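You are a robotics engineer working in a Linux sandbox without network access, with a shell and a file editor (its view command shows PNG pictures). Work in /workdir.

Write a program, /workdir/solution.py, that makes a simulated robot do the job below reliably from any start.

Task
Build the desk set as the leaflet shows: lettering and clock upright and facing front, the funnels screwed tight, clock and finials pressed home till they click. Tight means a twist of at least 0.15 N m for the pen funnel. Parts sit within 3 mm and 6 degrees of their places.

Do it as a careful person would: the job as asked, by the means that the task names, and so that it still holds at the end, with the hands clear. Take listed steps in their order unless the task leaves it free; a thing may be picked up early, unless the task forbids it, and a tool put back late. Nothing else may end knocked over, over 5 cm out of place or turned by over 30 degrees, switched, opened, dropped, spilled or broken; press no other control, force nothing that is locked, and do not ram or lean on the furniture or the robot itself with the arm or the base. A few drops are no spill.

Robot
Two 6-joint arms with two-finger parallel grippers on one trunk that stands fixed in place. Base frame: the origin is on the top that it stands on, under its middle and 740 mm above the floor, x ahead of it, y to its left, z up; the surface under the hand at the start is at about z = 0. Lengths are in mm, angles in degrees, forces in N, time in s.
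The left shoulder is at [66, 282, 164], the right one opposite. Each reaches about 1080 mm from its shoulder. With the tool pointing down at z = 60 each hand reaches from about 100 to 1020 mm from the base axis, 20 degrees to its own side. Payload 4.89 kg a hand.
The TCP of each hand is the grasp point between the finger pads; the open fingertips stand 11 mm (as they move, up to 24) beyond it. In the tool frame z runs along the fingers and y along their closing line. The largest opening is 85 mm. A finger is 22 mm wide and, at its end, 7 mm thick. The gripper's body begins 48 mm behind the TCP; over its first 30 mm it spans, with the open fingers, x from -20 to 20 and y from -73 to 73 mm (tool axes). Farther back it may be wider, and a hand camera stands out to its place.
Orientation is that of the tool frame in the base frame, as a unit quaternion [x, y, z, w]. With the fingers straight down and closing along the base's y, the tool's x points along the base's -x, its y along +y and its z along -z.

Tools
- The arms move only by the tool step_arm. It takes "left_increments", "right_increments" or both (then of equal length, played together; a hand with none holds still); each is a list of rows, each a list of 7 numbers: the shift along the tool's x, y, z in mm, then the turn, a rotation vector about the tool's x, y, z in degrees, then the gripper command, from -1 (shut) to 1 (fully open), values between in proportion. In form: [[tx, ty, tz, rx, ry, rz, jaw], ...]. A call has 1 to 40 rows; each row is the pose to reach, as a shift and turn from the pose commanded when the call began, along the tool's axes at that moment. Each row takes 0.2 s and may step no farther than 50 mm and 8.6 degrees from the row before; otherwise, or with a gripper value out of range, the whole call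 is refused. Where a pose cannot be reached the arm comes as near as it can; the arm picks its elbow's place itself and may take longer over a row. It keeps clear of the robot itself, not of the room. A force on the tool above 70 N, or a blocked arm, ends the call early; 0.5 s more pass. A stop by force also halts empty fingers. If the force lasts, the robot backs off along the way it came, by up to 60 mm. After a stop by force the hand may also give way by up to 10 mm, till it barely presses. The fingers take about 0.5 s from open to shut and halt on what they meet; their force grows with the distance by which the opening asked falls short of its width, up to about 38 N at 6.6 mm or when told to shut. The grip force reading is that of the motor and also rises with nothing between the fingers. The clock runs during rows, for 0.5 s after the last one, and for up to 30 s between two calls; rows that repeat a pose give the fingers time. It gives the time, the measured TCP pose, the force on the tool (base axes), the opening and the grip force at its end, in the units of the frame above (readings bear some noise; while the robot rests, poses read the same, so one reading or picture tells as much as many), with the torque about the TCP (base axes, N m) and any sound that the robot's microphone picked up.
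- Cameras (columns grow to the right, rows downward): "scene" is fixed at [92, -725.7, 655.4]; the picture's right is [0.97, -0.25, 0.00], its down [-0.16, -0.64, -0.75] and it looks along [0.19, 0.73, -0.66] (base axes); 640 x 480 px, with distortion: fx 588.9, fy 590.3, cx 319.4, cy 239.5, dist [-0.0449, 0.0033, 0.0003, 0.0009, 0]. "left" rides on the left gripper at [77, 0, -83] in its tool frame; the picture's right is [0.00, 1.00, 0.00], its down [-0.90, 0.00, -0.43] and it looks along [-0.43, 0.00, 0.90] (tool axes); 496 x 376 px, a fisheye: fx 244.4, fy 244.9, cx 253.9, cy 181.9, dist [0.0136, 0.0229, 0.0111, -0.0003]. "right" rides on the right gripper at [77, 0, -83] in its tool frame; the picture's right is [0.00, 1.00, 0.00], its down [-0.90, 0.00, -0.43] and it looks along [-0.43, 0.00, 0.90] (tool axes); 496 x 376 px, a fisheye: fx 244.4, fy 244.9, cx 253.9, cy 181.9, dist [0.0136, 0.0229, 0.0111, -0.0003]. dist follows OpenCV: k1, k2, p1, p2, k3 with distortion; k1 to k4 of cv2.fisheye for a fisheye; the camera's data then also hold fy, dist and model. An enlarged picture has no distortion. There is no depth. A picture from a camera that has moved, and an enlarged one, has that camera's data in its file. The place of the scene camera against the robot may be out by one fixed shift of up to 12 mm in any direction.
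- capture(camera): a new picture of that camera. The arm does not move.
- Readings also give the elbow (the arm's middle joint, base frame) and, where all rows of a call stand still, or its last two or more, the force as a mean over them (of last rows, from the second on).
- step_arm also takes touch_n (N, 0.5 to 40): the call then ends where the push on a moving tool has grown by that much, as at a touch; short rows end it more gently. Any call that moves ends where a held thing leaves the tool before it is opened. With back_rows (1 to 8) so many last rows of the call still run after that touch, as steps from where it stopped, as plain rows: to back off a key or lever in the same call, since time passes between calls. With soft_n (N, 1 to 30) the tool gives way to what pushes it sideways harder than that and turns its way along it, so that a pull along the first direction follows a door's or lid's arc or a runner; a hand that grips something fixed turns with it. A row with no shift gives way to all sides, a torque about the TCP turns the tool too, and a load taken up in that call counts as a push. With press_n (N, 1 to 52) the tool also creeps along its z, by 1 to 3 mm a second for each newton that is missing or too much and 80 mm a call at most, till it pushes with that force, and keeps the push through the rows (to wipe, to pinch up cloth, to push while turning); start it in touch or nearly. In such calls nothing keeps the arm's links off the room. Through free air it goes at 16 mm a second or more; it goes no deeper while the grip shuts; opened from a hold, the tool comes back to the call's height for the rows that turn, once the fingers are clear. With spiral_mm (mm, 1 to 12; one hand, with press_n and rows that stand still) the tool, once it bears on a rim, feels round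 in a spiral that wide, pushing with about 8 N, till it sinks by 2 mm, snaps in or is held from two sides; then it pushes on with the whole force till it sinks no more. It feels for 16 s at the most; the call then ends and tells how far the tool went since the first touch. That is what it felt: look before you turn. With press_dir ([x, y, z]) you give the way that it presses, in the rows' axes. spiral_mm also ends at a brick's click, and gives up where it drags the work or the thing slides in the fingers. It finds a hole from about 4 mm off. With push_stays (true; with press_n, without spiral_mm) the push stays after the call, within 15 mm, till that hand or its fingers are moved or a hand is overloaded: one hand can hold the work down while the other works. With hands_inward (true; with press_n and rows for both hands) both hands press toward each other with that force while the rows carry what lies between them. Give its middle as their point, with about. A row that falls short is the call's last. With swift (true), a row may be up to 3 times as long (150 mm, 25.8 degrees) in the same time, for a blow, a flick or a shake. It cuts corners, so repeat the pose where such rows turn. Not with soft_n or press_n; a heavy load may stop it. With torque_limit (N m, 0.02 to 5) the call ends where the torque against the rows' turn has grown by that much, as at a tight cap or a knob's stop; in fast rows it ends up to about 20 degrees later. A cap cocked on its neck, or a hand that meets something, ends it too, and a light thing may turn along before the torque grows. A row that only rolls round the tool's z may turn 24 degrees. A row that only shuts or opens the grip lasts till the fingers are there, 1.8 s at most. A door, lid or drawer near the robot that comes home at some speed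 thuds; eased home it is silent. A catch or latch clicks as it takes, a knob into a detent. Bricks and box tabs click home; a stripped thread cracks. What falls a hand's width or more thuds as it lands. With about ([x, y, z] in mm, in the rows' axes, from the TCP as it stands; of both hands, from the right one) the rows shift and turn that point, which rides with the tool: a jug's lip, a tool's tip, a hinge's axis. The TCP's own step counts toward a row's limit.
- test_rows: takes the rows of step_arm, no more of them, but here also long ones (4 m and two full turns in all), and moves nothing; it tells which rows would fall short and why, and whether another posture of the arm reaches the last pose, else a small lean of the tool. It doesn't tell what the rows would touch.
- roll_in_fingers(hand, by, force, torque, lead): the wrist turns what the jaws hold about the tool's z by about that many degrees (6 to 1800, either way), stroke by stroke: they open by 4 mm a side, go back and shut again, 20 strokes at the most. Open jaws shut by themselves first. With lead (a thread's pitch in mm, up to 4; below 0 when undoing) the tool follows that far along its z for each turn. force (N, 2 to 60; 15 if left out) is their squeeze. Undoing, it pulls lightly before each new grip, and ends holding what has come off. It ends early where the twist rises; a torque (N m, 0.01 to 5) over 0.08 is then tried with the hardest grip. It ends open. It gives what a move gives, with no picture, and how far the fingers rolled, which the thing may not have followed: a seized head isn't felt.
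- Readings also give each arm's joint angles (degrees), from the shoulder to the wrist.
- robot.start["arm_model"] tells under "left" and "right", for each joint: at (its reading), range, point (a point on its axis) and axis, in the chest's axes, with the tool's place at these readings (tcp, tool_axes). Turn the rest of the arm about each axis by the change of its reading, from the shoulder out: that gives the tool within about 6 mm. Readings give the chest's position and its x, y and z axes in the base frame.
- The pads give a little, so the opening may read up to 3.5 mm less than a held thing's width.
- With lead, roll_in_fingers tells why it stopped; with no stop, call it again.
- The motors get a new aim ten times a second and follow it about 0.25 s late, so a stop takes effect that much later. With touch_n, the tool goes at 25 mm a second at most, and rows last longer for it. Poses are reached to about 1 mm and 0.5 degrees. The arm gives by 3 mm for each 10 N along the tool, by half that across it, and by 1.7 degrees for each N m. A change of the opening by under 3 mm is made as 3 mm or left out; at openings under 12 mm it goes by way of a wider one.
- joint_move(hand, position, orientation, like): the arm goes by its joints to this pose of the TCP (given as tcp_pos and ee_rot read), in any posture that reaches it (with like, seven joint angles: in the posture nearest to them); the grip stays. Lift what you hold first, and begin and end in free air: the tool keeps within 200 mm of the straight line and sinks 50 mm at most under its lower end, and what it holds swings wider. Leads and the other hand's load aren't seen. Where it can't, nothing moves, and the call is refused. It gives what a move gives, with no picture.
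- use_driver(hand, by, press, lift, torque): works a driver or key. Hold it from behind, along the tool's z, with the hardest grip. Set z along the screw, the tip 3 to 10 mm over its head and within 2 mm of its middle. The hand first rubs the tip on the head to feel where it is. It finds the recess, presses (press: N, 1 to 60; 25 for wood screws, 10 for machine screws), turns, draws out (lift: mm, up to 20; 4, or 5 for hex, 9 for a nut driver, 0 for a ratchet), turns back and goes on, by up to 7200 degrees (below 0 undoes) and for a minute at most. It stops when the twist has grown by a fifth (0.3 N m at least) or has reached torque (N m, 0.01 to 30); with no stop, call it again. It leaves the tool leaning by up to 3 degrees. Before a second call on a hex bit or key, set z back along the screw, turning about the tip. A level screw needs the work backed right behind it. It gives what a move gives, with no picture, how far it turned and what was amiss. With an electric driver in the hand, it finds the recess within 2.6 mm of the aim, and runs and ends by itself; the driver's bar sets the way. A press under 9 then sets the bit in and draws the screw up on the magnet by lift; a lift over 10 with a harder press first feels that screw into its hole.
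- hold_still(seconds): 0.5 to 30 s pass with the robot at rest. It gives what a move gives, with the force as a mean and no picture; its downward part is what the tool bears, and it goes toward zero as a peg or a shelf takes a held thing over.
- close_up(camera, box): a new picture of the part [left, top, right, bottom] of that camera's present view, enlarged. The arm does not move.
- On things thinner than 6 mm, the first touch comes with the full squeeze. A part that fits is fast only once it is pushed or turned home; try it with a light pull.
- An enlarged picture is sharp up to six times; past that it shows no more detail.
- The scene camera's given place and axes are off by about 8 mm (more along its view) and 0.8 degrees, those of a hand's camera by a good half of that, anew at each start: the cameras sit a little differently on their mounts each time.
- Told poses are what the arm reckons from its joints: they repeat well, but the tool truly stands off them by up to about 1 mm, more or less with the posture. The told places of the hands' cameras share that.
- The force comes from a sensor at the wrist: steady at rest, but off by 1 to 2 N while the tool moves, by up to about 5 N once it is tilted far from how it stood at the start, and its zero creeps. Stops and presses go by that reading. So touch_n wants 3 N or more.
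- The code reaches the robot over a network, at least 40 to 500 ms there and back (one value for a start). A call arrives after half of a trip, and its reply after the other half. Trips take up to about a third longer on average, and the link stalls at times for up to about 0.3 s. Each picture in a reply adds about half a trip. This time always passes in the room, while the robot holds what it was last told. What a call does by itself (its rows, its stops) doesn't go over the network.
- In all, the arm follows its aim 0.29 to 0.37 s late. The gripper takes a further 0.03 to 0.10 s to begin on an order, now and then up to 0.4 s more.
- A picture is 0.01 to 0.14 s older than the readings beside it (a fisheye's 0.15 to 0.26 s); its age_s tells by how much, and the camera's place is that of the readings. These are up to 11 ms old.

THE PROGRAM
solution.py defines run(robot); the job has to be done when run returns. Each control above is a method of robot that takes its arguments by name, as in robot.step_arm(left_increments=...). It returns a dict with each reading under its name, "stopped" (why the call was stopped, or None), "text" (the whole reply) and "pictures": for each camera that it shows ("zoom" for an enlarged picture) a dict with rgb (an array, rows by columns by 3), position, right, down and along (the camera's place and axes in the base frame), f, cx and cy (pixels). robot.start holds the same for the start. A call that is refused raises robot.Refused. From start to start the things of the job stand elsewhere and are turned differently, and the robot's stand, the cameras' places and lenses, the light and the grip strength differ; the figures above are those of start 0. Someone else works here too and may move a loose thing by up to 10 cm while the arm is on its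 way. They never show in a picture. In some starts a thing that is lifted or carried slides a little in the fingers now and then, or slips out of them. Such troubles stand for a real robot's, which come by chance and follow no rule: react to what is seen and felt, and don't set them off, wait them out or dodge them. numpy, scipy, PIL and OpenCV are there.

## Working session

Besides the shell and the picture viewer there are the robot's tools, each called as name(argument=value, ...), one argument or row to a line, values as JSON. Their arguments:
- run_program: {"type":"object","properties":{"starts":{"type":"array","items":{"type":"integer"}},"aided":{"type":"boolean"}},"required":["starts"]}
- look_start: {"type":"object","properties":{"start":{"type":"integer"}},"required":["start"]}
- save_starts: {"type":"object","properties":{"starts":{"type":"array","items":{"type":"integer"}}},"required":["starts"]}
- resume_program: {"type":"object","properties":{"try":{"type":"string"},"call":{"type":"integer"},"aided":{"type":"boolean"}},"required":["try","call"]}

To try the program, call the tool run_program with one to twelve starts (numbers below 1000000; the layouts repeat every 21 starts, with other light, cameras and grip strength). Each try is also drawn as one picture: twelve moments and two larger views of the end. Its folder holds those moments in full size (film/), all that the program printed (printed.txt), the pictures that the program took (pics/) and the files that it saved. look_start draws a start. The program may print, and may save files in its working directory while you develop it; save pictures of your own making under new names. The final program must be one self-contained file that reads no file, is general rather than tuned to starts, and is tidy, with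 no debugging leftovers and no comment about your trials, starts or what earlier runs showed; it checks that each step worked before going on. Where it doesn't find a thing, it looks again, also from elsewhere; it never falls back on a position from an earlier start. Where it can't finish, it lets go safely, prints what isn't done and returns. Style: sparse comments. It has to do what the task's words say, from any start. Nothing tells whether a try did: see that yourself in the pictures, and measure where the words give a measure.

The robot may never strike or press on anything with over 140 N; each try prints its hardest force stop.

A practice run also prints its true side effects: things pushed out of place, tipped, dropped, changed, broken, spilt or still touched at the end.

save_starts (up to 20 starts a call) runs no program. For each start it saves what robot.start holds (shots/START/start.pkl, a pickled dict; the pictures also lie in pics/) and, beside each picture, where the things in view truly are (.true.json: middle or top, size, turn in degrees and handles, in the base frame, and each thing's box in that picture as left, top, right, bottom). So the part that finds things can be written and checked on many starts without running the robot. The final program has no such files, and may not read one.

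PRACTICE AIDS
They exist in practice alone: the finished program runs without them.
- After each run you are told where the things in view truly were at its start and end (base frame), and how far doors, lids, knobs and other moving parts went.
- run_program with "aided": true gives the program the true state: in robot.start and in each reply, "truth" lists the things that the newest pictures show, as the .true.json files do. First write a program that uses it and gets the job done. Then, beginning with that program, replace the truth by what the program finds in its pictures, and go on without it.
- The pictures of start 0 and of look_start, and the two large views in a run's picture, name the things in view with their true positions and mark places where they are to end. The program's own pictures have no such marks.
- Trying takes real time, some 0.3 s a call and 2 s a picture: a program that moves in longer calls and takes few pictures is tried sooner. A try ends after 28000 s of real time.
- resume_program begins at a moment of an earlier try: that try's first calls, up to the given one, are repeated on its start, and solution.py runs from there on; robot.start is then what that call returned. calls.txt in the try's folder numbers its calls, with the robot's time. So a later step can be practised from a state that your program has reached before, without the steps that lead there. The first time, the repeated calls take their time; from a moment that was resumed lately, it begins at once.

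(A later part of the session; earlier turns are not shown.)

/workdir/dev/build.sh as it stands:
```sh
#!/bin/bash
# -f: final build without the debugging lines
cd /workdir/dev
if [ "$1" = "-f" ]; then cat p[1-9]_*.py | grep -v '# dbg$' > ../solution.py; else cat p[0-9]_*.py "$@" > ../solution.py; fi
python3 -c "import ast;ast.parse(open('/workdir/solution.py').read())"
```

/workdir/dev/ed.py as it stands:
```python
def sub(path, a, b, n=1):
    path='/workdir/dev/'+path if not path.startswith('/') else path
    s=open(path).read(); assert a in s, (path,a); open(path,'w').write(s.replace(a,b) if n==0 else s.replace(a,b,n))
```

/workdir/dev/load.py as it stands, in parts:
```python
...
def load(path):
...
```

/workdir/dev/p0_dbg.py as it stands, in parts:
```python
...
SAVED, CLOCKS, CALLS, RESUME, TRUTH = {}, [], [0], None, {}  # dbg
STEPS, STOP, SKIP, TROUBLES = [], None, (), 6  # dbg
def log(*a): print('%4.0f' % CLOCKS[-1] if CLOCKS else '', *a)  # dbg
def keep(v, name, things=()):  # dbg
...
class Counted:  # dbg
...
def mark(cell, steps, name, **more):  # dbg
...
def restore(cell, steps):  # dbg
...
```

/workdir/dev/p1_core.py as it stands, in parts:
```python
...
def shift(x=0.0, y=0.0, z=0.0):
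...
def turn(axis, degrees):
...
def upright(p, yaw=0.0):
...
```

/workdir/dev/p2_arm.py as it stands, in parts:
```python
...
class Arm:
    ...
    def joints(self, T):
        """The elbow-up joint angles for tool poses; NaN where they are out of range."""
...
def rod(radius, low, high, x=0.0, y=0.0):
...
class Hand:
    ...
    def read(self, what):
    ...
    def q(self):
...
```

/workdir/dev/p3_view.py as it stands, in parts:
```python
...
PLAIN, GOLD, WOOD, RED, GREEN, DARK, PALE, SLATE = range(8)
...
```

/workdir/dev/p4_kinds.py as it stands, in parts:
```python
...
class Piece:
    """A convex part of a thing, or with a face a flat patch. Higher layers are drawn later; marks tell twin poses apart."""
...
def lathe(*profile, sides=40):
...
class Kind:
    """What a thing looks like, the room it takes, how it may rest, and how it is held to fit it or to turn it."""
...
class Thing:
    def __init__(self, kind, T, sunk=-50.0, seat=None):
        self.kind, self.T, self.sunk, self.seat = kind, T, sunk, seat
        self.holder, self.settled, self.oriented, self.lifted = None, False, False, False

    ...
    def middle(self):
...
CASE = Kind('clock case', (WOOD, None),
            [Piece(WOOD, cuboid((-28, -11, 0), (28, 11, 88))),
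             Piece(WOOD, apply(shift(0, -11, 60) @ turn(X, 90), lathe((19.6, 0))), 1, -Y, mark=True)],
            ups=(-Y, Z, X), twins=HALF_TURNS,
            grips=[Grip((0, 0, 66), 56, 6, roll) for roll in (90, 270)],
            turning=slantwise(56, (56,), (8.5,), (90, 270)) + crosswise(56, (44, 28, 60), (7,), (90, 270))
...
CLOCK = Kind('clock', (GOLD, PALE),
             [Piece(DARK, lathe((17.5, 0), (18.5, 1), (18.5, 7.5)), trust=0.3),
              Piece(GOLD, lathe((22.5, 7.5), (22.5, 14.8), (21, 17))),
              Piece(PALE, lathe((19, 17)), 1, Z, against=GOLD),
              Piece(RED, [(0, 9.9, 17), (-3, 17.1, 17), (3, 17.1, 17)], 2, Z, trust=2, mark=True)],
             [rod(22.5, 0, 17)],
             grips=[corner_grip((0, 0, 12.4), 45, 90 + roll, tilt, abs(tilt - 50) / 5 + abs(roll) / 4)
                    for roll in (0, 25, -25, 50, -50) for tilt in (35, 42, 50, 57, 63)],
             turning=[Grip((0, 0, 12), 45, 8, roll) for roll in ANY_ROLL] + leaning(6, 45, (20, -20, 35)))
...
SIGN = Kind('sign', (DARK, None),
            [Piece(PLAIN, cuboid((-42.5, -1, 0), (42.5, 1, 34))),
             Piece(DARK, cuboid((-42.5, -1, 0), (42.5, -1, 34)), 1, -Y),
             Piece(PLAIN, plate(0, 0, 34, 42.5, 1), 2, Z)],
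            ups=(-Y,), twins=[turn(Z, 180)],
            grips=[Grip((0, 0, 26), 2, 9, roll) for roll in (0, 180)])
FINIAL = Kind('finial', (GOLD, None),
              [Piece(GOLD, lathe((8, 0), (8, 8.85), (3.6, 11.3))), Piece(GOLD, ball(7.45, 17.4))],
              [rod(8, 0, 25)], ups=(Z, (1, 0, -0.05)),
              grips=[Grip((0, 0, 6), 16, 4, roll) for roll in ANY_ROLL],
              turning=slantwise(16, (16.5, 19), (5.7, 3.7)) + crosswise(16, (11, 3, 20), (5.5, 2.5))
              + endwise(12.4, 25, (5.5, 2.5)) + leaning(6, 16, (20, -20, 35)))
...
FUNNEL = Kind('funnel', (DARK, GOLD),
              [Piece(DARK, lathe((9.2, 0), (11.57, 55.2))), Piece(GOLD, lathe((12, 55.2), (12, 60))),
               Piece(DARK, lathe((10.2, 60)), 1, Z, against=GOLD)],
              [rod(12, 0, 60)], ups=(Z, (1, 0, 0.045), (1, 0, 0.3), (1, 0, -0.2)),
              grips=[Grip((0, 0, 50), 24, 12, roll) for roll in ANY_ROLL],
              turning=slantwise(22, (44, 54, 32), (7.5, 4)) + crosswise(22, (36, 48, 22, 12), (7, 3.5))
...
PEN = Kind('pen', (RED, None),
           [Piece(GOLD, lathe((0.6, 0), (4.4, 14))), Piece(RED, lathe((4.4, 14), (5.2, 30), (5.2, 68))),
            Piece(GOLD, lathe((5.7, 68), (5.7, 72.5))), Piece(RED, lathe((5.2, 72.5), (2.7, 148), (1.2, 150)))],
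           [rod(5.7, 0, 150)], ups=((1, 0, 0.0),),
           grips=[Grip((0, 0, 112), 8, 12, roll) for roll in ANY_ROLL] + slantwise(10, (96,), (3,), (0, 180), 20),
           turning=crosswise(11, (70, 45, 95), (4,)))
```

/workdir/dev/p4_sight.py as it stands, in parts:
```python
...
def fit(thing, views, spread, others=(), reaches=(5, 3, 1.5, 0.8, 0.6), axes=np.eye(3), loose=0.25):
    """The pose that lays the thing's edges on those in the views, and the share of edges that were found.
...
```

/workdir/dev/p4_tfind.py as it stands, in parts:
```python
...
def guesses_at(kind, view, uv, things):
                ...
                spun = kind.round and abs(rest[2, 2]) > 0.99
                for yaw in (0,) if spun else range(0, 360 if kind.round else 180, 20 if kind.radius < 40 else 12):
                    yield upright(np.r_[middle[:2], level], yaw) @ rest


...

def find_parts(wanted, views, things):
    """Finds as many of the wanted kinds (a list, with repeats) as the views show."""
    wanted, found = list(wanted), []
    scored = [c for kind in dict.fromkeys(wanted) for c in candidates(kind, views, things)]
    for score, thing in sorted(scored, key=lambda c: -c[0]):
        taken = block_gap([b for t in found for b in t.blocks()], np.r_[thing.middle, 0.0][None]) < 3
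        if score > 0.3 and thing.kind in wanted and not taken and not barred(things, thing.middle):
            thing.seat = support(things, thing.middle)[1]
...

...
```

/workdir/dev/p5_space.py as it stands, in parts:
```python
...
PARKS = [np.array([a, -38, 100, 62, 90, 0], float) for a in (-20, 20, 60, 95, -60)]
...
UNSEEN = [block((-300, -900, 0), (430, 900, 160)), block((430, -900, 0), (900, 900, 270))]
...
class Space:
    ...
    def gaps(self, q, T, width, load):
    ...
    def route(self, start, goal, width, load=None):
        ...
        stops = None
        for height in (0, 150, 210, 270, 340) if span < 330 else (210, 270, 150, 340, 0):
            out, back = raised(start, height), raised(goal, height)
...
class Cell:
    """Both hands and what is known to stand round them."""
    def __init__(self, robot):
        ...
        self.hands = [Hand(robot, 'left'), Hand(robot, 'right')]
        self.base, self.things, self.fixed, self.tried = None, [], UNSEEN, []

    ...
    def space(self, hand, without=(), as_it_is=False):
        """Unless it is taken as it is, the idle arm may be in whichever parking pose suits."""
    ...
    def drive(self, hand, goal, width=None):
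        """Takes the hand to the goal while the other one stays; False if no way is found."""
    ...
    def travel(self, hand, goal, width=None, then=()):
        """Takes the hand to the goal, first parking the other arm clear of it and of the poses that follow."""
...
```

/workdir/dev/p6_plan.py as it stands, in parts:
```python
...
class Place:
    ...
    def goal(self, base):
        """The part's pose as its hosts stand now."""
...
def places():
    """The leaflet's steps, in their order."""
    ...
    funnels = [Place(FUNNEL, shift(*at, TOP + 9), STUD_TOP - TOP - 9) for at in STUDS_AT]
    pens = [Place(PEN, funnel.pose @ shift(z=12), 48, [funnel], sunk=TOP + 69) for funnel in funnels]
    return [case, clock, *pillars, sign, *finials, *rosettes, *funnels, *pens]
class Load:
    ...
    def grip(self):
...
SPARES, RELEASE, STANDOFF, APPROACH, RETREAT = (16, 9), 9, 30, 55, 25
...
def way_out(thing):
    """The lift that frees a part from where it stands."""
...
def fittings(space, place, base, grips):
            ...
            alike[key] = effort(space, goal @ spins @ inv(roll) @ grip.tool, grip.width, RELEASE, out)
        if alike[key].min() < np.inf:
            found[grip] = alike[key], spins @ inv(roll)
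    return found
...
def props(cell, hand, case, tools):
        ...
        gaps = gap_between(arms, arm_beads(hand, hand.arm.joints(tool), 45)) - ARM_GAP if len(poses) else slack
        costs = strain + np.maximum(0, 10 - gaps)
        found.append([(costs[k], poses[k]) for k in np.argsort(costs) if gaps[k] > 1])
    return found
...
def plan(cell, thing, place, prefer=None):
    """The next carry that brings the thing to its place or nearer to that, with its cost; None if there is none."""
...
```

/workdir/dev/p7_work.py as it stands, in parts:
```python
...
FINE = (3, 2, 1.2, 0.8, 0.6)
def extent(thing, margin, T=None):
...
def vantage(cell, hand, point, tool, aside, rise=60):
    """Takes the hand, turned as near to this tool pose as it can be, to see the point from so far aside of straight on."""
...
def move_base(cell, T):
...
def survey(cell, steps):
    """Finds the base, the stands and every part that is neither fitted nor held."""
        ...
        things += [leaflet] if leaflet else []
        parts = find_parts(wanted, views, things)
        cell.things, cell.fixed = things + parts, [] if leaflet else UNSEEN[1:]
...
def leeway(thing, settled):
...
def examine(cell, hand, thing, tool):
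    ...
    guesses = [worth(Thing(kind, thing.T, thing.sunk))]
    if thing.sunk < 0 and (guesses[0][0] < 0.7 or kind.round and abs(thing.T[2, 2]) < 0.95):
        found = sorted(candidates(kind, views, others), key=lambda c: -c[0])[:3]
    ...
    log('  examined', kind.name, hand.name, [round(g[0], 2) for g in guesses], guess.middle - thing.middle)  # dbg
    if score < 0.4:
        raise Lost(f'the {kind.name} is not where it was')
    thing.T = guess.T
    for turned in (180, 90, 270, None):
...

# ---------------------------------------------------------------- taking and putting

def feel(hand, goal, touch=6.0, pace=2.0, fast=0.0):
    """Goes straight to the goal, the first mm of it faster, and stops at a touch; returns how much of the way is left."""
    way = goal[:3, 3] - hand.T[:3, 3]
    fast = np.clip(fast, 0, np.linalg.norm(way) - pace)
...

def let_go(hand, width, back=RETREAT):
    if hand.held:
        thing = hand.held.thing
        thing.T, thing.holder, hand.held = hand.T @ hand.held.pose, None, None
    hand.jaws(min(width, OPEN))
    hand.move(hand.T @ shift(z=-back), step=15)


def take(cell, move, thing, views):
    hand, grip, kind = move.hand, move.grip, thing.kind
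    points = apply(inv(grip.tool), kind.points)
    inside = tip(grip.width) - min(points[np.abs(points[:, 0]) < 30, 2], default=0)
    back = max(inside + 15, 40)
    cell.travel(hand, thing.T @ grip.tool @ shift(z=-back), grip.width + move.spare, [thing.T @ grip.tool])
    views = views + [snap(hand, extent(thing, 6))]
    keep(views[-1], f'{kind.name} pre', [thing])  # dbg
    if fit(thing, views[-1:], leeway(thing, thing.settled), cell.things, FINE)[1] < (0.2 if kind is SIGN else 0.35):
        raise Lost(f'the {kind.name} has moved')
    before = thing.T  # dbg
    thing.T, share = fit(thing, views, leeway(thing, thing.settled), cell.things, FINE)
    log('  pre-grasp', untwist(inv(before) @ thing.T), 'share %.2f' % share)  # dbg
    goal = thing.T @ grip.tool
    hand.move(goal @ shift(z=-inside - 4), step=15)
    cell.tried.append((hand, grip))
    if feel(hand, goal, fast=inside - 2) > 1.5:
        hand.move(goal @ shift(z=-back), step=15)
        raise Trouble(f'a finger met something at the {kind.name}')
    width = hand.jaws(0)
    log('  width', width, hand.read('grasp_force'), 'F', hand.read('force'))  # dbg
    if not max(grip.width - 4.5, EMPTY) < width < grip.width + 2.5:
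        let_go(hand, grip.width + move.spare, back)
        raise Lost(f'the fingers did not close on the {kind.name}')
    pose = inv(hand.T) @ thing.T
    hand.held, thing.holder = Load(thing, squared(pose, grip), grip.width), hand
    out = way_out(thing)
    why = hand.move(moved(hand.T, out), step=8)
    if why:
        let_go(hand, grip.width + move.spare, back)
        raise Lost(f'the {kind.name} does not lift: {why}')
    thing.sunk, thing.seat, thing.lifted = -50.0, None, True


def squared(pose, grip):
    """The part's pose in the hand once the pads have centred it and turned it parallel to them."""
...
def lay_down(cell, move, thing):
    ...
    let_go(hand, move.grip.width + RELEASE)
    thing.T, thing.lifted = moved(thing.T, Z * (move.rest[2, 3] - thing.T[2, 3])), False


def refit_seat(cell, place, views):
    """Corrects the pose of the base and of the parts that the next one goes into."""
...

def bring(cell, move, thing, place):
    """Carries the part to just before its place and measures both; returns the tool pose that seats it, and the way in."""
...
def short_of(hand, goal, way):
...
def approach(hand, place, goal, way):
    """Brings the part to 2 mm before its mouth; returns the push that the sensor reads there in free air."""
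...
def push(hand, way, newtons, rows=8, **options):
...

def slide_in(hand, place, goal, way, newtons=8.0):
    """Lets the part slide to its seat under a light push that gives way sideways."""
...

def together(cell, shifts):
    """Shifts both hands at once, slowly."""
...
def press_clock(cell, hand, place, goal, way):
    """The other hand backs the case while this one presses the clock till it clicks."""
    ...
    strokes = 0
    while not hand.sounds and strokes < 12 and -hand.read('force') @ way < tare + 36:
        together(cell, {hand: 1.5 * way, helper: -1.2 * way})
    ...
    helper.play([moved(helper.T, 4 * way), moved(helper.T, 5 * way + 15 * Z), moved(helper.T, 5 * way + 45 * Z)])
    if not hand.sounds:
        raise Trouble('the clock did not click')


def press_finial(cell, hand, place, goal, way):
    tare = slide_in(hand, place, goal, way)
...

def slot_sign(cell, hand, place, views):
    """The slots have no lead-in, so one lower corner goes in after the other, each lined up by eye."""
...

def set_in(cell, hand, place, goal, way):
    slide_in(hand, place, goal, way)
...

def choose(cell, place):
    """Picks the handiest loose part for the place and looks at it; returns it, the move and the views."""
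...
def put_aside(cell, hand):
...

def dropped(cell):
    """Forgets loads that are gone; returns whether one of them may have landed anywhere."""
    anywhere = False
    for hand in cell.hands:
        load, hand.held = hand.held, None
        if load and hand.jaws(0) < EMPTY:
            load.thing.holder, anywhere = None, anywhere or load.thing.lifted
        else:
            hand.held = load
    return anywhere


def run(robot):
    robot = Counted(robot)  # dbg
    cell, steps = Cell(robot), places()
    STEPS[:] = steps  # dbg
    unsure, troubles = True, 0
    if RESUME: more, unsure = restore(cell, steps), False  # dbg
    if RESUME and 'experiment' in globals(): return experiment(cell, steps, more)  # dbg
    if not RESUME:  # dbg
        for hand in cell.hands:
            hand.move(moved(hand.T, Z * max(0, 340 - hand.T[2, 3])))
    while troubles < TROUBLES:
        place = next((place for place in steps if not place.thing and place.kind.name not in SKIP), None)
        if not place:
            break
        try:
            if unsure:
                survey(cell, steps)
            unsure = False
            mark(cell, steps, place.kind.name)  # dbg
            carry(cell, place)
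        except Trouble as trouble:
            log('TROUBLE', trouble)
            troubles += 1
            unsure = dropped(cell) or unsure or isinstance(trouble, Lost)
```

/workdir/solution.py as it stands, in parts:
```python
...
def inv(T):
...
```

View /tmp/o.png

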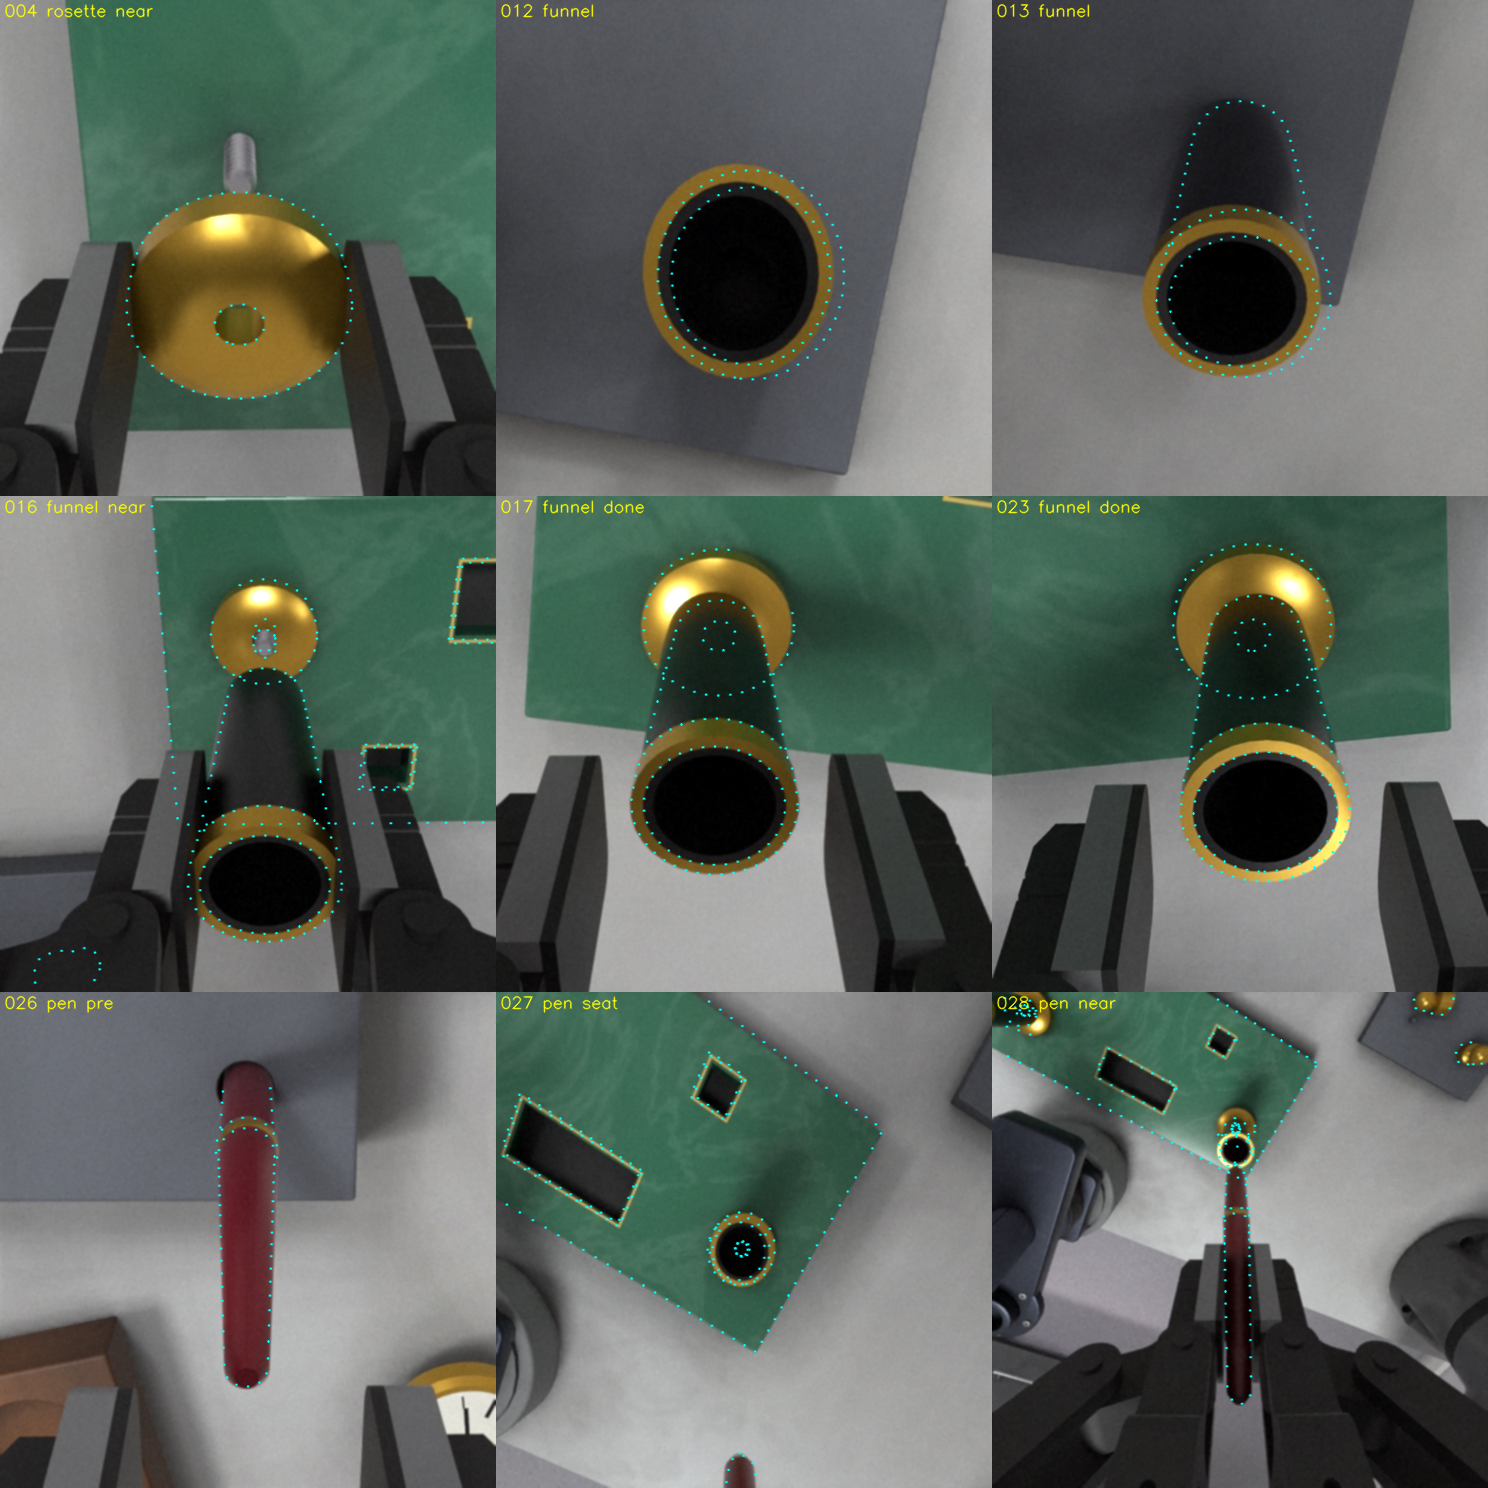

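```bash
cd /workdir; cat dev/load.py dev/tplan.py | head -80; cat > /tmp/f.py <<'EOF'
from load import *
from show import things_of
V,H=load('/workdir/runs/025_start3/x.pkl'); ks=list(V)
def kind(r0,r1,r2,ri,zr=55.2):
    return Kind('funnel',(DARK,GOLD),[Piece(DARK, lathe((r0, 0), (r1, zr))), Piece(GOLD, lathe((r2, zr), (r2, 60))), Piece(DARK, lathe((ri, 60)), 1, Z, against=GOLD)],[rod(12,0,60)])
for dims in [(9.2,11.57,12,10.2),(9.2,11.57,12.15,10.35),(9.2,11.7,12.2,10.4),(9.0,11.6,12.3,10.5),(9.2,11.8,12.3,10.3)]:
    K=kind(*dims); out=[]
    for sel,z in (((12,13,14),12),((18,19,20),12),((17,),31),((23,),31),((27,),31)):
        vs=[V[ks[k]] for k in sel]; t=[t for t in things_of(vs[-1]) if t.kind is FUNNEL][-1 if sel!=(27,) else 0]
        if sel==(23,): t=min([t for t in things_of(vs[-1]) if t.kind is FUNNEL],key=lambda t:np.linalg.norm(t.middle-vs[-1].tool[:3,3]))
        if sel==(17,): t=min([t for t in things_of(vs[-1]) if t.kind is FUNNEL],key=lambda t:np.linalg.norm(t.middle-vs[-1].tool[:3,3]))
        T,sh=fit(Thing(K,upright(np.r_[t.middle[:2],z])),vs,(3,3,5,.2,.2,1),(),(5,3,2,1.2,.8,.6,.6))
        out.append('%.2f/%.2f'%(T[2,3]-z,sh))
    print(dims,out)
EOF
./py /tmp/f.py
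```

```text
import sys,pickle,types,glob,time,json; sys.path[:0]=['/workdir','/workdir/dev']
import numpy as np
import solution as S
from solution import *
from mont import mont
np.set_printoptions(precision=2,suppress=True,linewidth=200)
def unpack(d,hands):
    if 'png' in d: d['rgb']=cv2.imdecode(d.pop('png'),1)
    v=View.__new__(View); v.__dict__.update({k:d[k] for k in('rgb','f','centre','tool','width')}); v.masks={}; v.extra=d
    if d['name'] not in hands: hands[d['name']]=types.SimpleNamespace(name=d['name'],lens=d['lens'].copy(),white=d.get('white'))
    v.hand=hands[d['name']]; return v
def load(path):
    D=pickle.load(open(path,'rb')); hands={}
    V={k:unpack(d,hands) for k,d in D.items() if isinstance(d,dict) and 'tool' in d}
    for h in hands.values():
        if h.white is None or np.all(h.white==150): h.white=table_colour([v for k,v in V.items() if k[0]=='s' and v.hand is h])
    return V,hands
PAL=np.array([[200,200,200],[255,200,0],[150,80,30],[255,0,0],[0,160,0],[0,0,0],[255,255,255],[80,80,255]],np.uint8)
def labels(v):
    m=np.array([np.full(v.rgb.shape[:2],127)]+[v.mask(c) for c in range(1,8)]); return PAL[m.argmax(0)]
RUNS={3:'012_start3',13:'012_start13',8:'013_start8',5:'013_start5',12:'013_start12',7:'013_start7',17:'014_start17',16:'014_start16'}
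def truth(s):
    th={}
    for c in ['scene','left','right']:
        for t in json.load(open(f'/workdir/shots/{s%21}/pics/000_{c}.true.json'))['things']: th[(t['name'],tuple(t['centre']))]=t
    return list(th.values())
def overlay(v,things,im=None,edges=False,others=()):
    im=np.ascontiguousarray(np.uint8(np.clip(v.balanced*170,0,255))) if im is None else im
    for t in things:
        for piece,P,at,n,_ in outline(v,v.camera,t.pose_in(v),t,backdrop(v,t,others)):
            for a in at: cv2.circle(im,np.int32(a*8).tolist(),7,(0,255,255),-1,cv2.LINE_AA,3)
    return im
from tfind import *
from fake import Fake
def world(n):
    c=Cell(Fake(n,S)); c.fixed=[]; tr=truth(n)
    for x in tr:
        k=NAMES.get(x['name']); p=np.array(x['centre'],float); yaw=x['yaw']
        if k in (None,RACK,BOARD): continue
        if k is CASE: T=upright(p*[1,1,0],yaw)@turn(Z,0)@k.rests[0]
        elif k is LEAFLET: T=upright(p*[1,1,0],yaw)
        elif x['tilt']>20: T=frame(p)@turn(Z,yaw+180)@turn(Y,-x['tilt'])@frame(-k.middle)
        else: T=upright(p,yaw)@frame(-k.middle)
        t=Thing(k,T,RACK_TOP if k in(PEN,PILLAR,SIGN) else -50); c.things.append(t)
        if k is BASE: c.base=t; t.T[2,3]=0
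        if k is SIGN: c.things.append(Thing(RACK,upright(p*[1,1,0],yaw)))
    up=[x for x in tr if x['name'] in('ball finial','pen funnel') and x['tilt']==0]
    if up:
        x=up[0]; cands=[upright(np.array(x['centre'])*[1,1,0],x['yaw'])@shift(s*28,70 if x['name']=='ball finial' else -70) for s in(1,-1)]
        oth=np.mean([y['centre'] for y in tr if y['name'] in('ball finial','pen funnel')],0)
        c.things.append(Thing(BOARD,min(cands,key=lambda T:np.linalg.norm(T[:2,3]-oth[:2]))))
    if not any(t.kind is LEAFLET for t in c.things): c.things.append(Thing(LEAFLET,upright((590,-80,0),-90)))
    b=[x for x in tr if x['name']=='barrel']
    if b: c.things.append(Thing(NEXT_DOOR,shift(310,b[0]['centre'][1]-10)@np.diag([1,-1,1,1])))
    return c
if __name__=='__main__':
  for n in map(int,sys.argv[1:]) if sys.argv[1:] else range(20):
    c=world(n); o=[]; t0=time.time()
    for pl in places():
        loose=[t for t in c.things if t.kind is pl.kind and t.seat is None]
        if not loose:
            o.append(pl.kind.name+' absent'); pl.thing=Thing(pl.kind,c.base.T@pl.pose,seat=1); c.things.append(pl.thing); continue
        t=loose[0]; s=pl.kind.name[-4:]+':'
        for k in range(4):
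            try: m=plan(c,t,pl)
            except Trouble as e: s+='FAIL'; break
            s+=m.hand.name[0].upper()+'%d'%round(angle_between(-m.grip.tool[:3,2],Z))+('n' if m.spare<16 else '')
            if m.rest is None: break
            t.T=m.rest; t.sunk=-50; s+='>'
        t.T=pl.goal(c.base); t.seat=1; pl.thing=t; o.append(s)
    print(n,'%.0fs'%(time.time()-t0),' '.join(o),flush=True)
(9.2, 11.57, 12, 10.2) ['2.20/0.97', '2.64/0.96', '2.21/0.74', '3.35/0.73', '5.83/0.94']
(9.2, 11.57, 12.15, 10.35) ['1.06/0.97', '1.53/0.96', '0.95/0.74', '1.95/0.73', '3.05/0.94']
(9.2, 11.7, 12.2, 10.4) ['0.68/0.97', '1.16/0.96', '0.53/0.75', '1.51/0.74', '2.13/0.94']
(9.0, 11.6, 12.3, 10.5) ['-0.02/0.96', '0.47/0.96', '-0.34/0.74', '0.58/0.72', '0.34/0.95']
(9.2, 11.8, 12.3, 10.3) ['1.30/0.96', '1.73/0.96', '1.13/0.73', '2.16/0.73', '3.05/1.00']
```

```bash
cd /workdir; cat > /tmp/e.py <<'EOF'
from ed import sub
sub('p4_kinds.py',"lathe((9.2, 0), (11.57, 55.2))), Piece(GOLD, lathe((12, 55.2), (12, 60)))","lathe((9.1, 0), (11.6, 55.2))), Piece(GOLD, lathe((12.25, 55.2), (12.25, 60)))")
sub('p4_kinds.py',"lathe((10.2, 60))","lathe((10.55, 60))")
sub('p6_plan.py',"funnel.pose @ shift(z=12), 48,","funnel.pose @ shift(z=15), 45,")
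sub('tplan.py',"t.seat is None]","t.seat is not c.base]")
sub('tplan.py',"seat=1","seat=c.base")
sub('tplan.py',"t.seat=1;","t.seat=c.base;") if "t.seat=1;" in open('/workdir/dev/tplan.py').read() else 0
sub('tplan.py',"""            try: m=plan(c,t,pl)
            except Trouble as e: s+='FAIL'; break
""","""            cost,m=plan(c,t,pl)
            if not m: s+='FAIL'; break
""")
sub('tplan.py',"            if m.rest is None: break\n","""            if m.rest is None and pl.kind is FUNNEL:
                sp=c.space(m.hand,[t]); Ts=np.array([pl.goal(c.base)@turn(Z,a)@m.grip.tool for a in range(0,360,10)]); q=sp.arm.joints(Ts); ok=~np.isnan(q[:,0])
                room,own=sp.gaps(q[ok],Ts[ok],34,None); s+='[%d %.0f %.0f %d]'%(ok.sum(),room.min(),own.min(),(own<-10).sum())
            if m.rest is None: break
""")
EOF
./py /tmp/e.py; dev/build.sh; (./py dev/tplan.py 0 1 2 3 4 5 6 7 8 9 > /tmp/a.txt & ./py dev/tplan.py 10 11 12 13 14 15 16 17 18 19 > /tmp/b.txt; wait); cat /tmp/a.txt /tmp/b.txt
```

```text
0 18s case:L45>R0 lock:L42 llar:R0 llar:R0 sign:L0 nial:L0 nial:L0 ette:R0 ette:L0 nnel:L55>L0[34 19 -3 0] nnel:L0[34 18 47 0] pen:L0 pen:L0
1 18s case:R55>R0 lock:R50 llar:R0 llar:R0 sign:R0 nial:L0 nial:L90>R35>L0 ette:R0 ette:L0 nnel:R0[35 18 47 0] nnel:R45>L0[34 19 47 0] pen:L0 pen:L0
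2 11s case:R45>L0 lock:L35 llar:R0 llar:L0 sign:L0 nial:L35>L0 nial:L0 ette:L0 ette:L0 nnel:R0[35 19 47 0] nnel:L0[34 19 41 0] pen:L0 pen:L0
3 10s case:R90>R45>L0 lock:L35 llar:R0 llar:R0 sign:R0 nial:L45>R0 nial:L0 ette:L0 ette:L0 nnel:L0[35 19 23 0] nnel:R0[34 19 1 0] pen:L0 pen:L0
4 17s case:R55>R0 lock:R35 llar:R0 llar:R0 sign:R0 nial:L0 nial:L0 ette:R0 rosette absent nnel:R0[34 18 47 0] nnel:L45>L0[35 18 47 0] pen:L0 pen:L0
5 17s case:L55>L0 lock:R0>L63 llar:R0 llar:L0 sign:R0 nial:L0 nial:L110>R45>R0 ette:L0 ette:L15>L0 nnel:L0[35 18 47 0] nnel:L0[35 18 47 0] pen:L0 pen:L0
6 20s case:L45>L0 lock:R0>L50 llar:R0 llar:R0 sign:L0 nial:L55>L0 nial:L0 ette:L0 ette:R0 nnel:R0[35 18 47 0] nnel:R0[34 18 47 0] pen:L0 pen:L0
7 14s case:R45>R0 lock:R35 llar:R0 llar:L0 sign:R0 nial:L0 nial:L90>L55>L0 ette:L0 ette:L42>L0 nnel:R0[35 18 47 0] nnel:L0[35 18 47 0] pen:L0 pen:L0
8 21s case:R45>R0 lock:R50 llar:R0 llar:L0 sign:L0 nial:L0 nial:L90>L55>R0 ette:R30>R0 ette:L0 nnel:L0[34 19 47 0] nnel:R0[34 18 46 0] pen:L0 pen:L0
9 16s case:R45>R0 lock:L42 llar:R0 llar:R0 sign:R0 nial:L0 nial:L0 ette:R0 ette:R0 nnel:R0[34 18 47 0] nnel:R45>L0[34 18 47 0] pen:L0 pen:L0
10 20s case:L45>R0 lock:L0>R63 llar:R0 llar:L0 sign:L0 nial:L55>L0 nial:L0 ette:R0 ette:L0 nnel:R0[35 18 47 0] nnel:L0[34 18 47 0] pen:L0 pen:L0
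11 16s case:R45>R0 lock:L0>R57 llar:R0 llar:L0 sign:R0 nial:L0 nial:L0 ette:L0 ette:L0 nnel:R55>R0[34 18 47 0] nnel:L0[34 18 47 0] pen:L0 pen:L0
12 22s case:L45>L0 lock:L0>L50 llar:R0 llar:R0 sign:R0 nial:L0 nial:L45>L0 ette:L0 ette:L0 nnel:R55>R0[34 18 47 0] nnel:L0[34 13 47 0] pen:L0 pen:L0
13 11s case:L55>L0 clock absent llar:R0 llar:R0 sign:L0 nial:L0 nial:L55n>L0 ette:L0 ette:L0 nnel:R35>R0[34 18 47 0] nnel:L45>R0[35 19 47 0] pen:L0 pen:L0
14 26s case:L55>L0 lock:R57 llar:L0 llar:L0 sign:L0 nial:L0 nial:L90>R55>L0 ette:FAIL ette:L0 nnel:L110>L45>R0[35 19 31 0] nnel:R0[34 18 16 0] pen:L0 pen:L0
15 15s case:L70>R0 lock:R0>L42 llar:R0 llar:R0 sign:R0 nial:L0 nial:L0 ette:L0 ette:R0 nnel:R0[34 19 46 0] nnel:L55>R0[34 19 17 0] pen:L0 pen:L0
16 23s case:L70>R0 lock:FAIL llar:R0 llar:R0 sign:R0 nial:R0 nial:R55>R0 ette:R0 ette:R0 nnel:R0[34 18 47 0] nnel:R45>R0[35 18 -0 0] pen:L0 pen:L0
17 25s case:L90>L55>R0 lock:R20>L57 llar:R0 llar:L0 sign:L0 nial:L45>L0 nial:R55n>L0 ette:R0 ette:L0 nnel:R0[35 18 47 0] nnel:R0[34 19 47 0] pen:L0 pen:L0
18 12s case:R55>L0 lock:L35 llar:L0 llar:L0 sign:L0 nial:L0 nial:L0 ette:L0 ette:R0 nnel:L0[34 18 36 0] nnel:R0[35 18 47 0] pen:L0 pen:L0
19 18s case:R55>R0 lock:L0>L50 llar:L0 llar:L0 sign:L0 nial:L0 nial:R35>L0 ette:R0 ette:R0 nnel:L0[35 18 14 0] nnel:L0[34 13 47 0] pen:L0 pen:L0
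```

```bash
cd /workdir; cat > /tmp/e.py <<'EOF'
from ed import sub
s=open('/workdir/dev/p7_work.py').read()
def between(a,b,new):
    global s
    i=s.index(a); j=s.index(b,i); s=s[:i]+new+s[j:]
between('def let_go','def squared','''def let_go(hand, width, back=RETREAT):
    if hand.held:
        thing = hand.held.thing
        thing.T, thing.holder, hand.held = hand.T @ hand.held.pose, None, None
    hand.jaws(min(width, OPEN))
    hand.move(hand.T @ shift(z=-back), step=15)


def between_fingers(kind, grip):
    """How far the part reaches into the gripper, from the fingertips."""
    points = apply(inv(grip.tool), kind.points)
    return tip(grip.width) - min(points[np.abs(points[:, 0]) < 30, 2], default=0)


def take(cell, move, thing, views):
    hand, grip, kind = move.hand, move.grip, thing.kind
    inside = between_fingers(kind, grip)
    back = max(inside + 15, 40)
    cell.tried.append((hand, grip))
    cell.travel(hand, thing.T @ grip.tool @ shift(z=-back), grip.width + move.spare, [thing.T @ grip.tool])
    views = views + [snap(hand, extent(thing, 6))]
    keep(views[-1], f'{kind.name} pre', [thing])  # dbg
    if fit(thing, views[-1:], leeway(thing, thing.settled), cell.things, FINE)[1] < (0.2 if kind is SIGN else 0.35):
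        raise Lost(f'the {kind.name} has moved')
    before = thing.T  # dbg
    thing.T, share = fit(thing, views, leeway(thing, thing.settled), cell.things, FINE)
    log('  pre-grasp', untwist(inv(before) @ thing.T), 'share %.2f' % share)  # dbg
    goal = thing.T @ grip.tool
    hand.move(goal @ shift(z=-inside - 4), step=15)
    if feel(hand, goal, fast=inside - 2) > 1.5:
        hand.move(goal @ shift(z=-back), step=15)
        raise Trouble(f'a finger met something at the {kind.name}')
    width = hand.jaws(0)
    log('  width', width, hand.read('grasp_force'), 'F', hand.read('force'))  # dbg
    pose = squared(inv(hand.T) @ thing.T, grip)
    closed = max(grip.width - 4.5, EMPTY) < width < grip.width + 2.5
    if not closed or hand.move(moved(hand.T, way_out(thing)), step=5, touch_n=9) or hand.width < EMPTY:
        log('  not taken', hand.reply['stopped'], hand.width)  # dbg
        let_go(hand, grip.width + move.spare, back)
        raise Trouble(f'the {kind.name} did not come with the fingers')
    hand.held, thing.holder = Load(thing, pose, grip.width), hand
    thing.sunk, thing.seat = -50.0, None


''')
s=s.replace("    thing.T, thing.lifted = moved(thing.T, Z * (move.rest[2, 3] - thing.T[2, 3])), False\n","    thing.T = moved(thing.T, Z * (move.rest[2, 3] - thing.T[2, 3]))\n")
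between('def slide_in','def together','''def slide_in(hand, place, goal, way, catch=0.0):
    """Lets the part slide under a light push that gives way sideways, till it is so near its seat or stuck."""
    tare, before, searched = approach(hand, place, goal, way), np.inf, False
    while (left := short_of(hand, goal, way)) > catch + 1.5:
        if left < before - 1:
            why = push(hand, way, tare + 9, int(7 + left / 3), soft_n=1)
        elif left > max(place.depth - 1.5, catch + 2) and not searched:
            why, searched = push(hand, way, tare + 9, spiral_mm=3), True
        else:
            break
        before = left
        log('  slid', why, searched, 'short %.2f' % short_of(hand, goal, way), untwist(inv(goal) @ hand.T), 'F', hand.read('force'), hand.sounds)  # dbg
    if left > catch + 3:
        raise Trouble(f'the {place.kind.name} does not go in')
    return tare


''')
between('def press_finial','def slot_sign','''def press_finial(hand, place, goal, way):
    tare = slide_in(hand, place, goal, way, 1.5)
    for newtons in (20, 30, 40):
        if CLICK not in hand.sounds:
            why = push(hand, way, tare + newtons)
            log('  press', newtons, why, untwist(inv(goal) @ hand.T), hand.read('force'), hand.sounds)  # dbg
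    if CLICK not in hand.sounds:
        raise Trouble('the finial did not click')


def screw_funnel(hand, place, goal, way):
    slide_in(hand, place, goal, way, 5)
    grasp = hand.width

    def roll(by, **options):
        why = hand.note(hand.robot.roll_in_fingers(hand=hand.name, by=by, force=30, lead=np.sign(by) * PITCH, **options))
        log('  roll', why, untwist(inv(goal) @ hand.T), hand.width)  # dbg
        return why or ''

    why = next(filter(None, (roll(1800, torque=TIGHT) for _ in range(4))), '')
    if 'twist' not in why or short_of(hand, goal, way) > 3:
        any(roll(-1800) or hand.width < grasp + 2 for _ in range(3))
        hand.jaws(0)
        raise Trouble('the funnel did not come tight on its seat')


''')
between('def set_in','def choose','''def seen_in_place(cell, place, view):
    thing, goal = place.thing, place.goal(cell.base)
    lean = 4 if thing.kind is PEN else 1.5
    thing.T = goal
    T, share = fit(thing, [view], (0.5, 0.5, 1.5, lean, lean, 2), cell.things, (5,) + FINE if thing.kind is PEN else FINE)
    off = untwist(inv(goal @ frame(thing.pivot)) @ T @ frame(thing.pivot))
    log('  verify', thing.kind.name, off, 'share %.2f' % share)  # dbg
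    fine = share > 0.4 and np.linalg.norm(off[:3]) < 2.8 and np.linalg.norm(off[3:]) < (8 if thing.kind is PEN else 5)
    thing.T = T if fine else goal
    return fine


def verify(cell, hand, place, view):
    """Makes sure, with further looks if need be, that the part sits in its place; if not, it counts as loose again."""
    thing = place.thing
    for turned in (90, 20, 160, None):
        keep(view, f'{thing.kind.name} done', cell.things)  # dbg
        if seen_in_place(cell, place, view):
            return
        if turned:
            vantage(cell, hand, thing.middle, cell.base.T @ turn(Z, turned) @ DOWN, 110, 70)
            view = snap(hand, extent(thing, 30))
            refit_base(cell, [view])
    place.thing = thing.seat = None
    raise Lost(f'the {thing.kind.name} is not in its place')


def inspect(cell, steps):
    """Looks over the whole set."""
    hand = cell.hands[int(cell.base.T[1, 3] < 0)]
    vantage(cell, hand, apply(cell.base.T, (0, 0, 50)), cell.base.T @ turn(Z, 90) @ DOWN, 90, 190)
    view = snap(hand, np.vstack([extent(place.thing, 5) for place in steps]))
    refit_base(cell, [view])
    for place in steps:
        verify(cell, hand, place, view)


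def fit_part(cell, move, thing, place):
    hand, kind = move.hand, thing.kind
    goal, way, views = bring(cell, move, thing, place)
    hand.sounds = ''
    try:
        if kind is SIGN:
            slot_sign(cell, hand, place, views)
        elif kind is CLOCK:
            press_clock(cell, hand, place, goal, way)
        else:
            {FINIAL: press_finial, FUNNEL: screw_funnel}.get(kind, slide_in)(hand, place, goal, way)
    except Trouble:
        if hand.move(moved(hand.T, -way * (place.standoff - short_of(hand, goal, way))), step=5, touch_n=9):
            let_go(hand, move.grip.width + RELEASE)
            raise Lost(f'the {kind.name} is stuck')
        raise
    let_go(hand, move.grip.width + RELEASE, max(RETREAT, between_fingers(kind, move.grip) * (kind is PEN) + 8))
    thing.sunk, thing.seat, place.thing = place.sunk, cell.base, thing
    verify(cell, hand, place, snap(hand, extent(thing, 10)))


''')
between('def refit_seat','def bring','''def refit_base(cell, views):
    T, share = fit(cell.base, views, (2, 2, 0.4, 0.05, 0.05, 0.7), cell.things, (5,) + FINE)
    log('  base', untwist(inv(cell.base.T) @ T), 'share %.2f' % share)  # dbg
    move_base(cell, upright(T[:3, 3], yaw_of(T)))
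    return share


def refit_seat(cell, place, views):
    """Corrects the pose of the base and of the parts that the next one goes into."""
    shares = [refit_base(cell, views)]
    for host in place.hosts:
        host.thing.T = cell.base.T @ host.pose
        host.thing.T, share = fit(host.thing, views, (0.3, 0.3, 0.2, 1, 1, 1), cell.things, FINE)
        log('  host', untwist(inv(cell.base.T @ host.pose) @ host.thing.T), 'share %.2f' % share)  # dbg
        shares.append(share)
    if max(shares[1:] or shares) < 0.35:
        raise Lost(f'the seat of the {place.kind.name} is not where it was')


''')
s=s.replace("while not hand.sounds and strokes","while CLICK not in hand.sounds and strokes").replace("    if not hand.sounds:\n        raise Trouble('the clock","    if CLICK not in hand.sounds:\n        raise Trouble('the clock")
s=s.replace("# ---------------------------------------------------------------- taking and putting\n","# ---------------------------------------------------------------- taking and putting\n\nCLICK, PITCH, TIGHT = 'snap', 1.0, 0.25\n\n")
s=s.replace('''    if score < 0.4:
        raise Lost''','''    if score < 0.4:
        cell.mirages.append(thing)
        raise Lost''')
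s=s.replace("if thing.sunk < 0 and (guesses[0][0] < 0.7 or kind.round and abs(thing.T[2, 2]) < 0.95):","if thing.sunk < 0 and (guesses[0][0] < 0.7 or kind is not CASE and abs(thing.T[2, 2]) < 0.95):")
s=s.replace("parts = find_parts(wanted, views, things)","parts = find_parts(wanted, views, things, cell.mirages)")
i=s.index('def dropped')
s=s[:i]+'''def dropped(cell):
    """Forgets loads that are gone; returns whether there was one."""
    gone = False
    for hand in cell.hands:
        load, hand.held = hand.held, None
        if load and hand.jaws(0) < EMPTY:
            load.thing.holder, gone = None, True
        else:
            hand.held = load
    return gone


def build(cell, steps):
    """Works through the steps, looking round afresh whenever something is amiss; returns whether all is done."""
    unsure, troubles = True, 0
    if RESUME: unsure = False  # dbg
    for _ in range(CARRIES):
        place = next((place for place in steps if not place.thing), None)
        if SKIP: place = next((place for place in steps if not place.thing and place.kind.name not in SKIP), None) or exit()  # dbg
        try:
            if unsure:
                survey(cell, steps)
            unsure = False
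            if not place:
                inspect(cell, steps)
                return True
            mark(cell, steps, place.kind.name)  # dbg
            carry(cell, place)
        except Trouble as trouble:
            print(f'Trying again: {trouble}.')
            troubles += 1
            unsure = dropped(cell) or unsure or isinstance(trouble, Lost)
            if troubles > TROUBLES:
                break
    return False


def run(robot):
    robot = Counted(robot)  # dbg
    cell, steps = Cell(robot), places()
    STEPS[:] = steps  # dbg
    if RESUME: more = restore(cell, steps)  # dbg
    if RESUME and 'experiment' in globals(): return experiment(cell, steps, more)  # dbg
    for hand in cell.hands:
        if RESUME: break  # dbg
        hand.move(moved(hand.T, Z * max(0, 340 - hand.T[2, 3])))
    done = build(cell, steps)
    for hand in cell.hands:
        try:
            if hand.held:
                put_aside(cell, hand)
            if hand.T[2, 3] < 260:
                any(cell.drive(hand, hand.arm.pose(q)) for q in PARKS)
        except Trouble as trouble:
            print(f'The {hand.name} hand could not withdraw: {trouble}.')
    left = [place.kind.name for place in steps if not place.thing] or ['the last check']
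    print('The desk set is built.' if done else f'Not done: {", ".join(left)}.')
'''
open('/workdir/dev/p7_work.py','w').write(s)
sub('p0_dbg.py',"STEPS, STOP, SKIP, TROUBLES = [], None, (), 6","STEPS, STOP, SKIP, TROUBLES, CARRIES = [], None, (), 7, 70\ndef exit(): raise SystemExit")
sub('p4_kinds.py',"self.holder, self.settled, self.oriented, self.lifted = None, False, False, False","self.holder, self.settled, self.oriented = None, False, False")
sub('p5_space.py',"self.base, self.things, self.fixed, self.tried = None, [], UNSEEN, []","self.base, self.things, self.fixed = None, [], UNSEEN\n        self.tried, self.mirages = [], []")
sub('p5_space.py',"for height in (0, 150, 210, 270, 340) if span < 330 else (210, 270, 150, 340, 0):","heights = (0, 150, 210, 270, 340) if span < 330 else (210, 270, 150, 340, 0) if load is None else (110, 160, 210, 270, 340, 0)\n        for height in heights:")
sub('p4_tfind.py','''def find_parts(wanted, views, things):
    """Finds as many of the wanted kinds (a list, with repeats) as the views show."""''','''def find_parts(wanted, views, things, mirages):
    """Finds as many of the wanted kinds (a list, with repeats) as the views show; finds that proved false rank last."""''')
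sub('p4_tfind.py','''    for score, thing in sorted(scored, key=lambda c: -c[0]):
        taken''','''
    def doubts(thing):
        return sum(old.kind is thing.kind and np.linalg.norm(old.middle - thing.middle) < 15 for old in mirages)

    for score, thing in sorted(scored, key=lambda c: doubts(c[1]) - c[0]):
        taken''')
sub('p4_tfind.py',"if score > 0.3 and thing.kind in wanted","if score > 0.3 + 0.15 * doubts(thing) and thing.kind in wanted")
sub('p4_tfind.py',"range(0, 360 if kind.round else 180, 20 if kind.radius < 40 else 12)","range(0, 180 if kind is CASE else 360, 20 if kind.radius < 30 else 12)")
sub('p6_plan.py',"for k in np.argsort(costs) if gaps[k] > 1])","for k in np.argsort(costs) if gaps[k] > -7])")
sub('p6_plan.py',"costs = strain + np.maximum(0, 10 - gaps)","costs = strain + np.maximum(0, 10 - gaps) + 8 * np.maximum(0, 1 - gaps)")
sub('p6_plan.py',"""        if alike[key].min() < np.inf:
            found[grip] = alike[key], spins @ inv(roll)""","""        if alike[key].min() < np.inf:
            found[grip] = alike[key] + 2 * (place.kind is FUNNEL) * np.isinf(alike[key]).sum(), spins @ inv(roll)""")
sub('p4_kinds.py',"for roll in (0, 25, -25, 50, -50) for tilt","for roll in (0, 22, -22, 45, -45, 58, -58) for tilt")
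EOF
./py /tmp/e.py; dev/build.sh; python3 -m pyflakes solution.py; ./py dev/tplan.py 16 3; sed -n '/^def slot_sign/,/^def seen_in/p' dev/p7_work.py | tail -12
```

```text
16 38s case:L70>R0 lock:L0>R63 llar:R0 llar:R0 sign:R0 nial:R0 nial:R55>R0 ette:R0 ette:R0 nnel:R0[34 18 47 0] nnel:R45>R0[35 18 -0 0] pen:L0 pen:L0
3 12s case:R90>R45>L0 lock:L35 llar:R0 llar:R0 sign:R0 nial:L45>R0 nial:L0 ette:L0 ette:L0 nnel:L0[35 19 23 0] nnel:R0[34 19 1 0] pen:L0 pen:L0
            if not why:
                break
        else:
            raise Trouble('the sign does not find its slots')
        if end == side:
            hand.move(aim(lean, reach + 0.5, -5.4))
    hand.move(aim(0, 42.5, -12), step=3)
    why = hand.play(line(hand.T, aim(0, 42.5, -place.depth), 2.0), soft_n=1, touch_n=6)
    log('  down', why, untwist(inv(aim(0, 42.5, -place.depth)) @ hand.T), hand.read('force'))  # dbg
def seen_in_place(cell, place, view):
python3.13: No module named pyflakes
```

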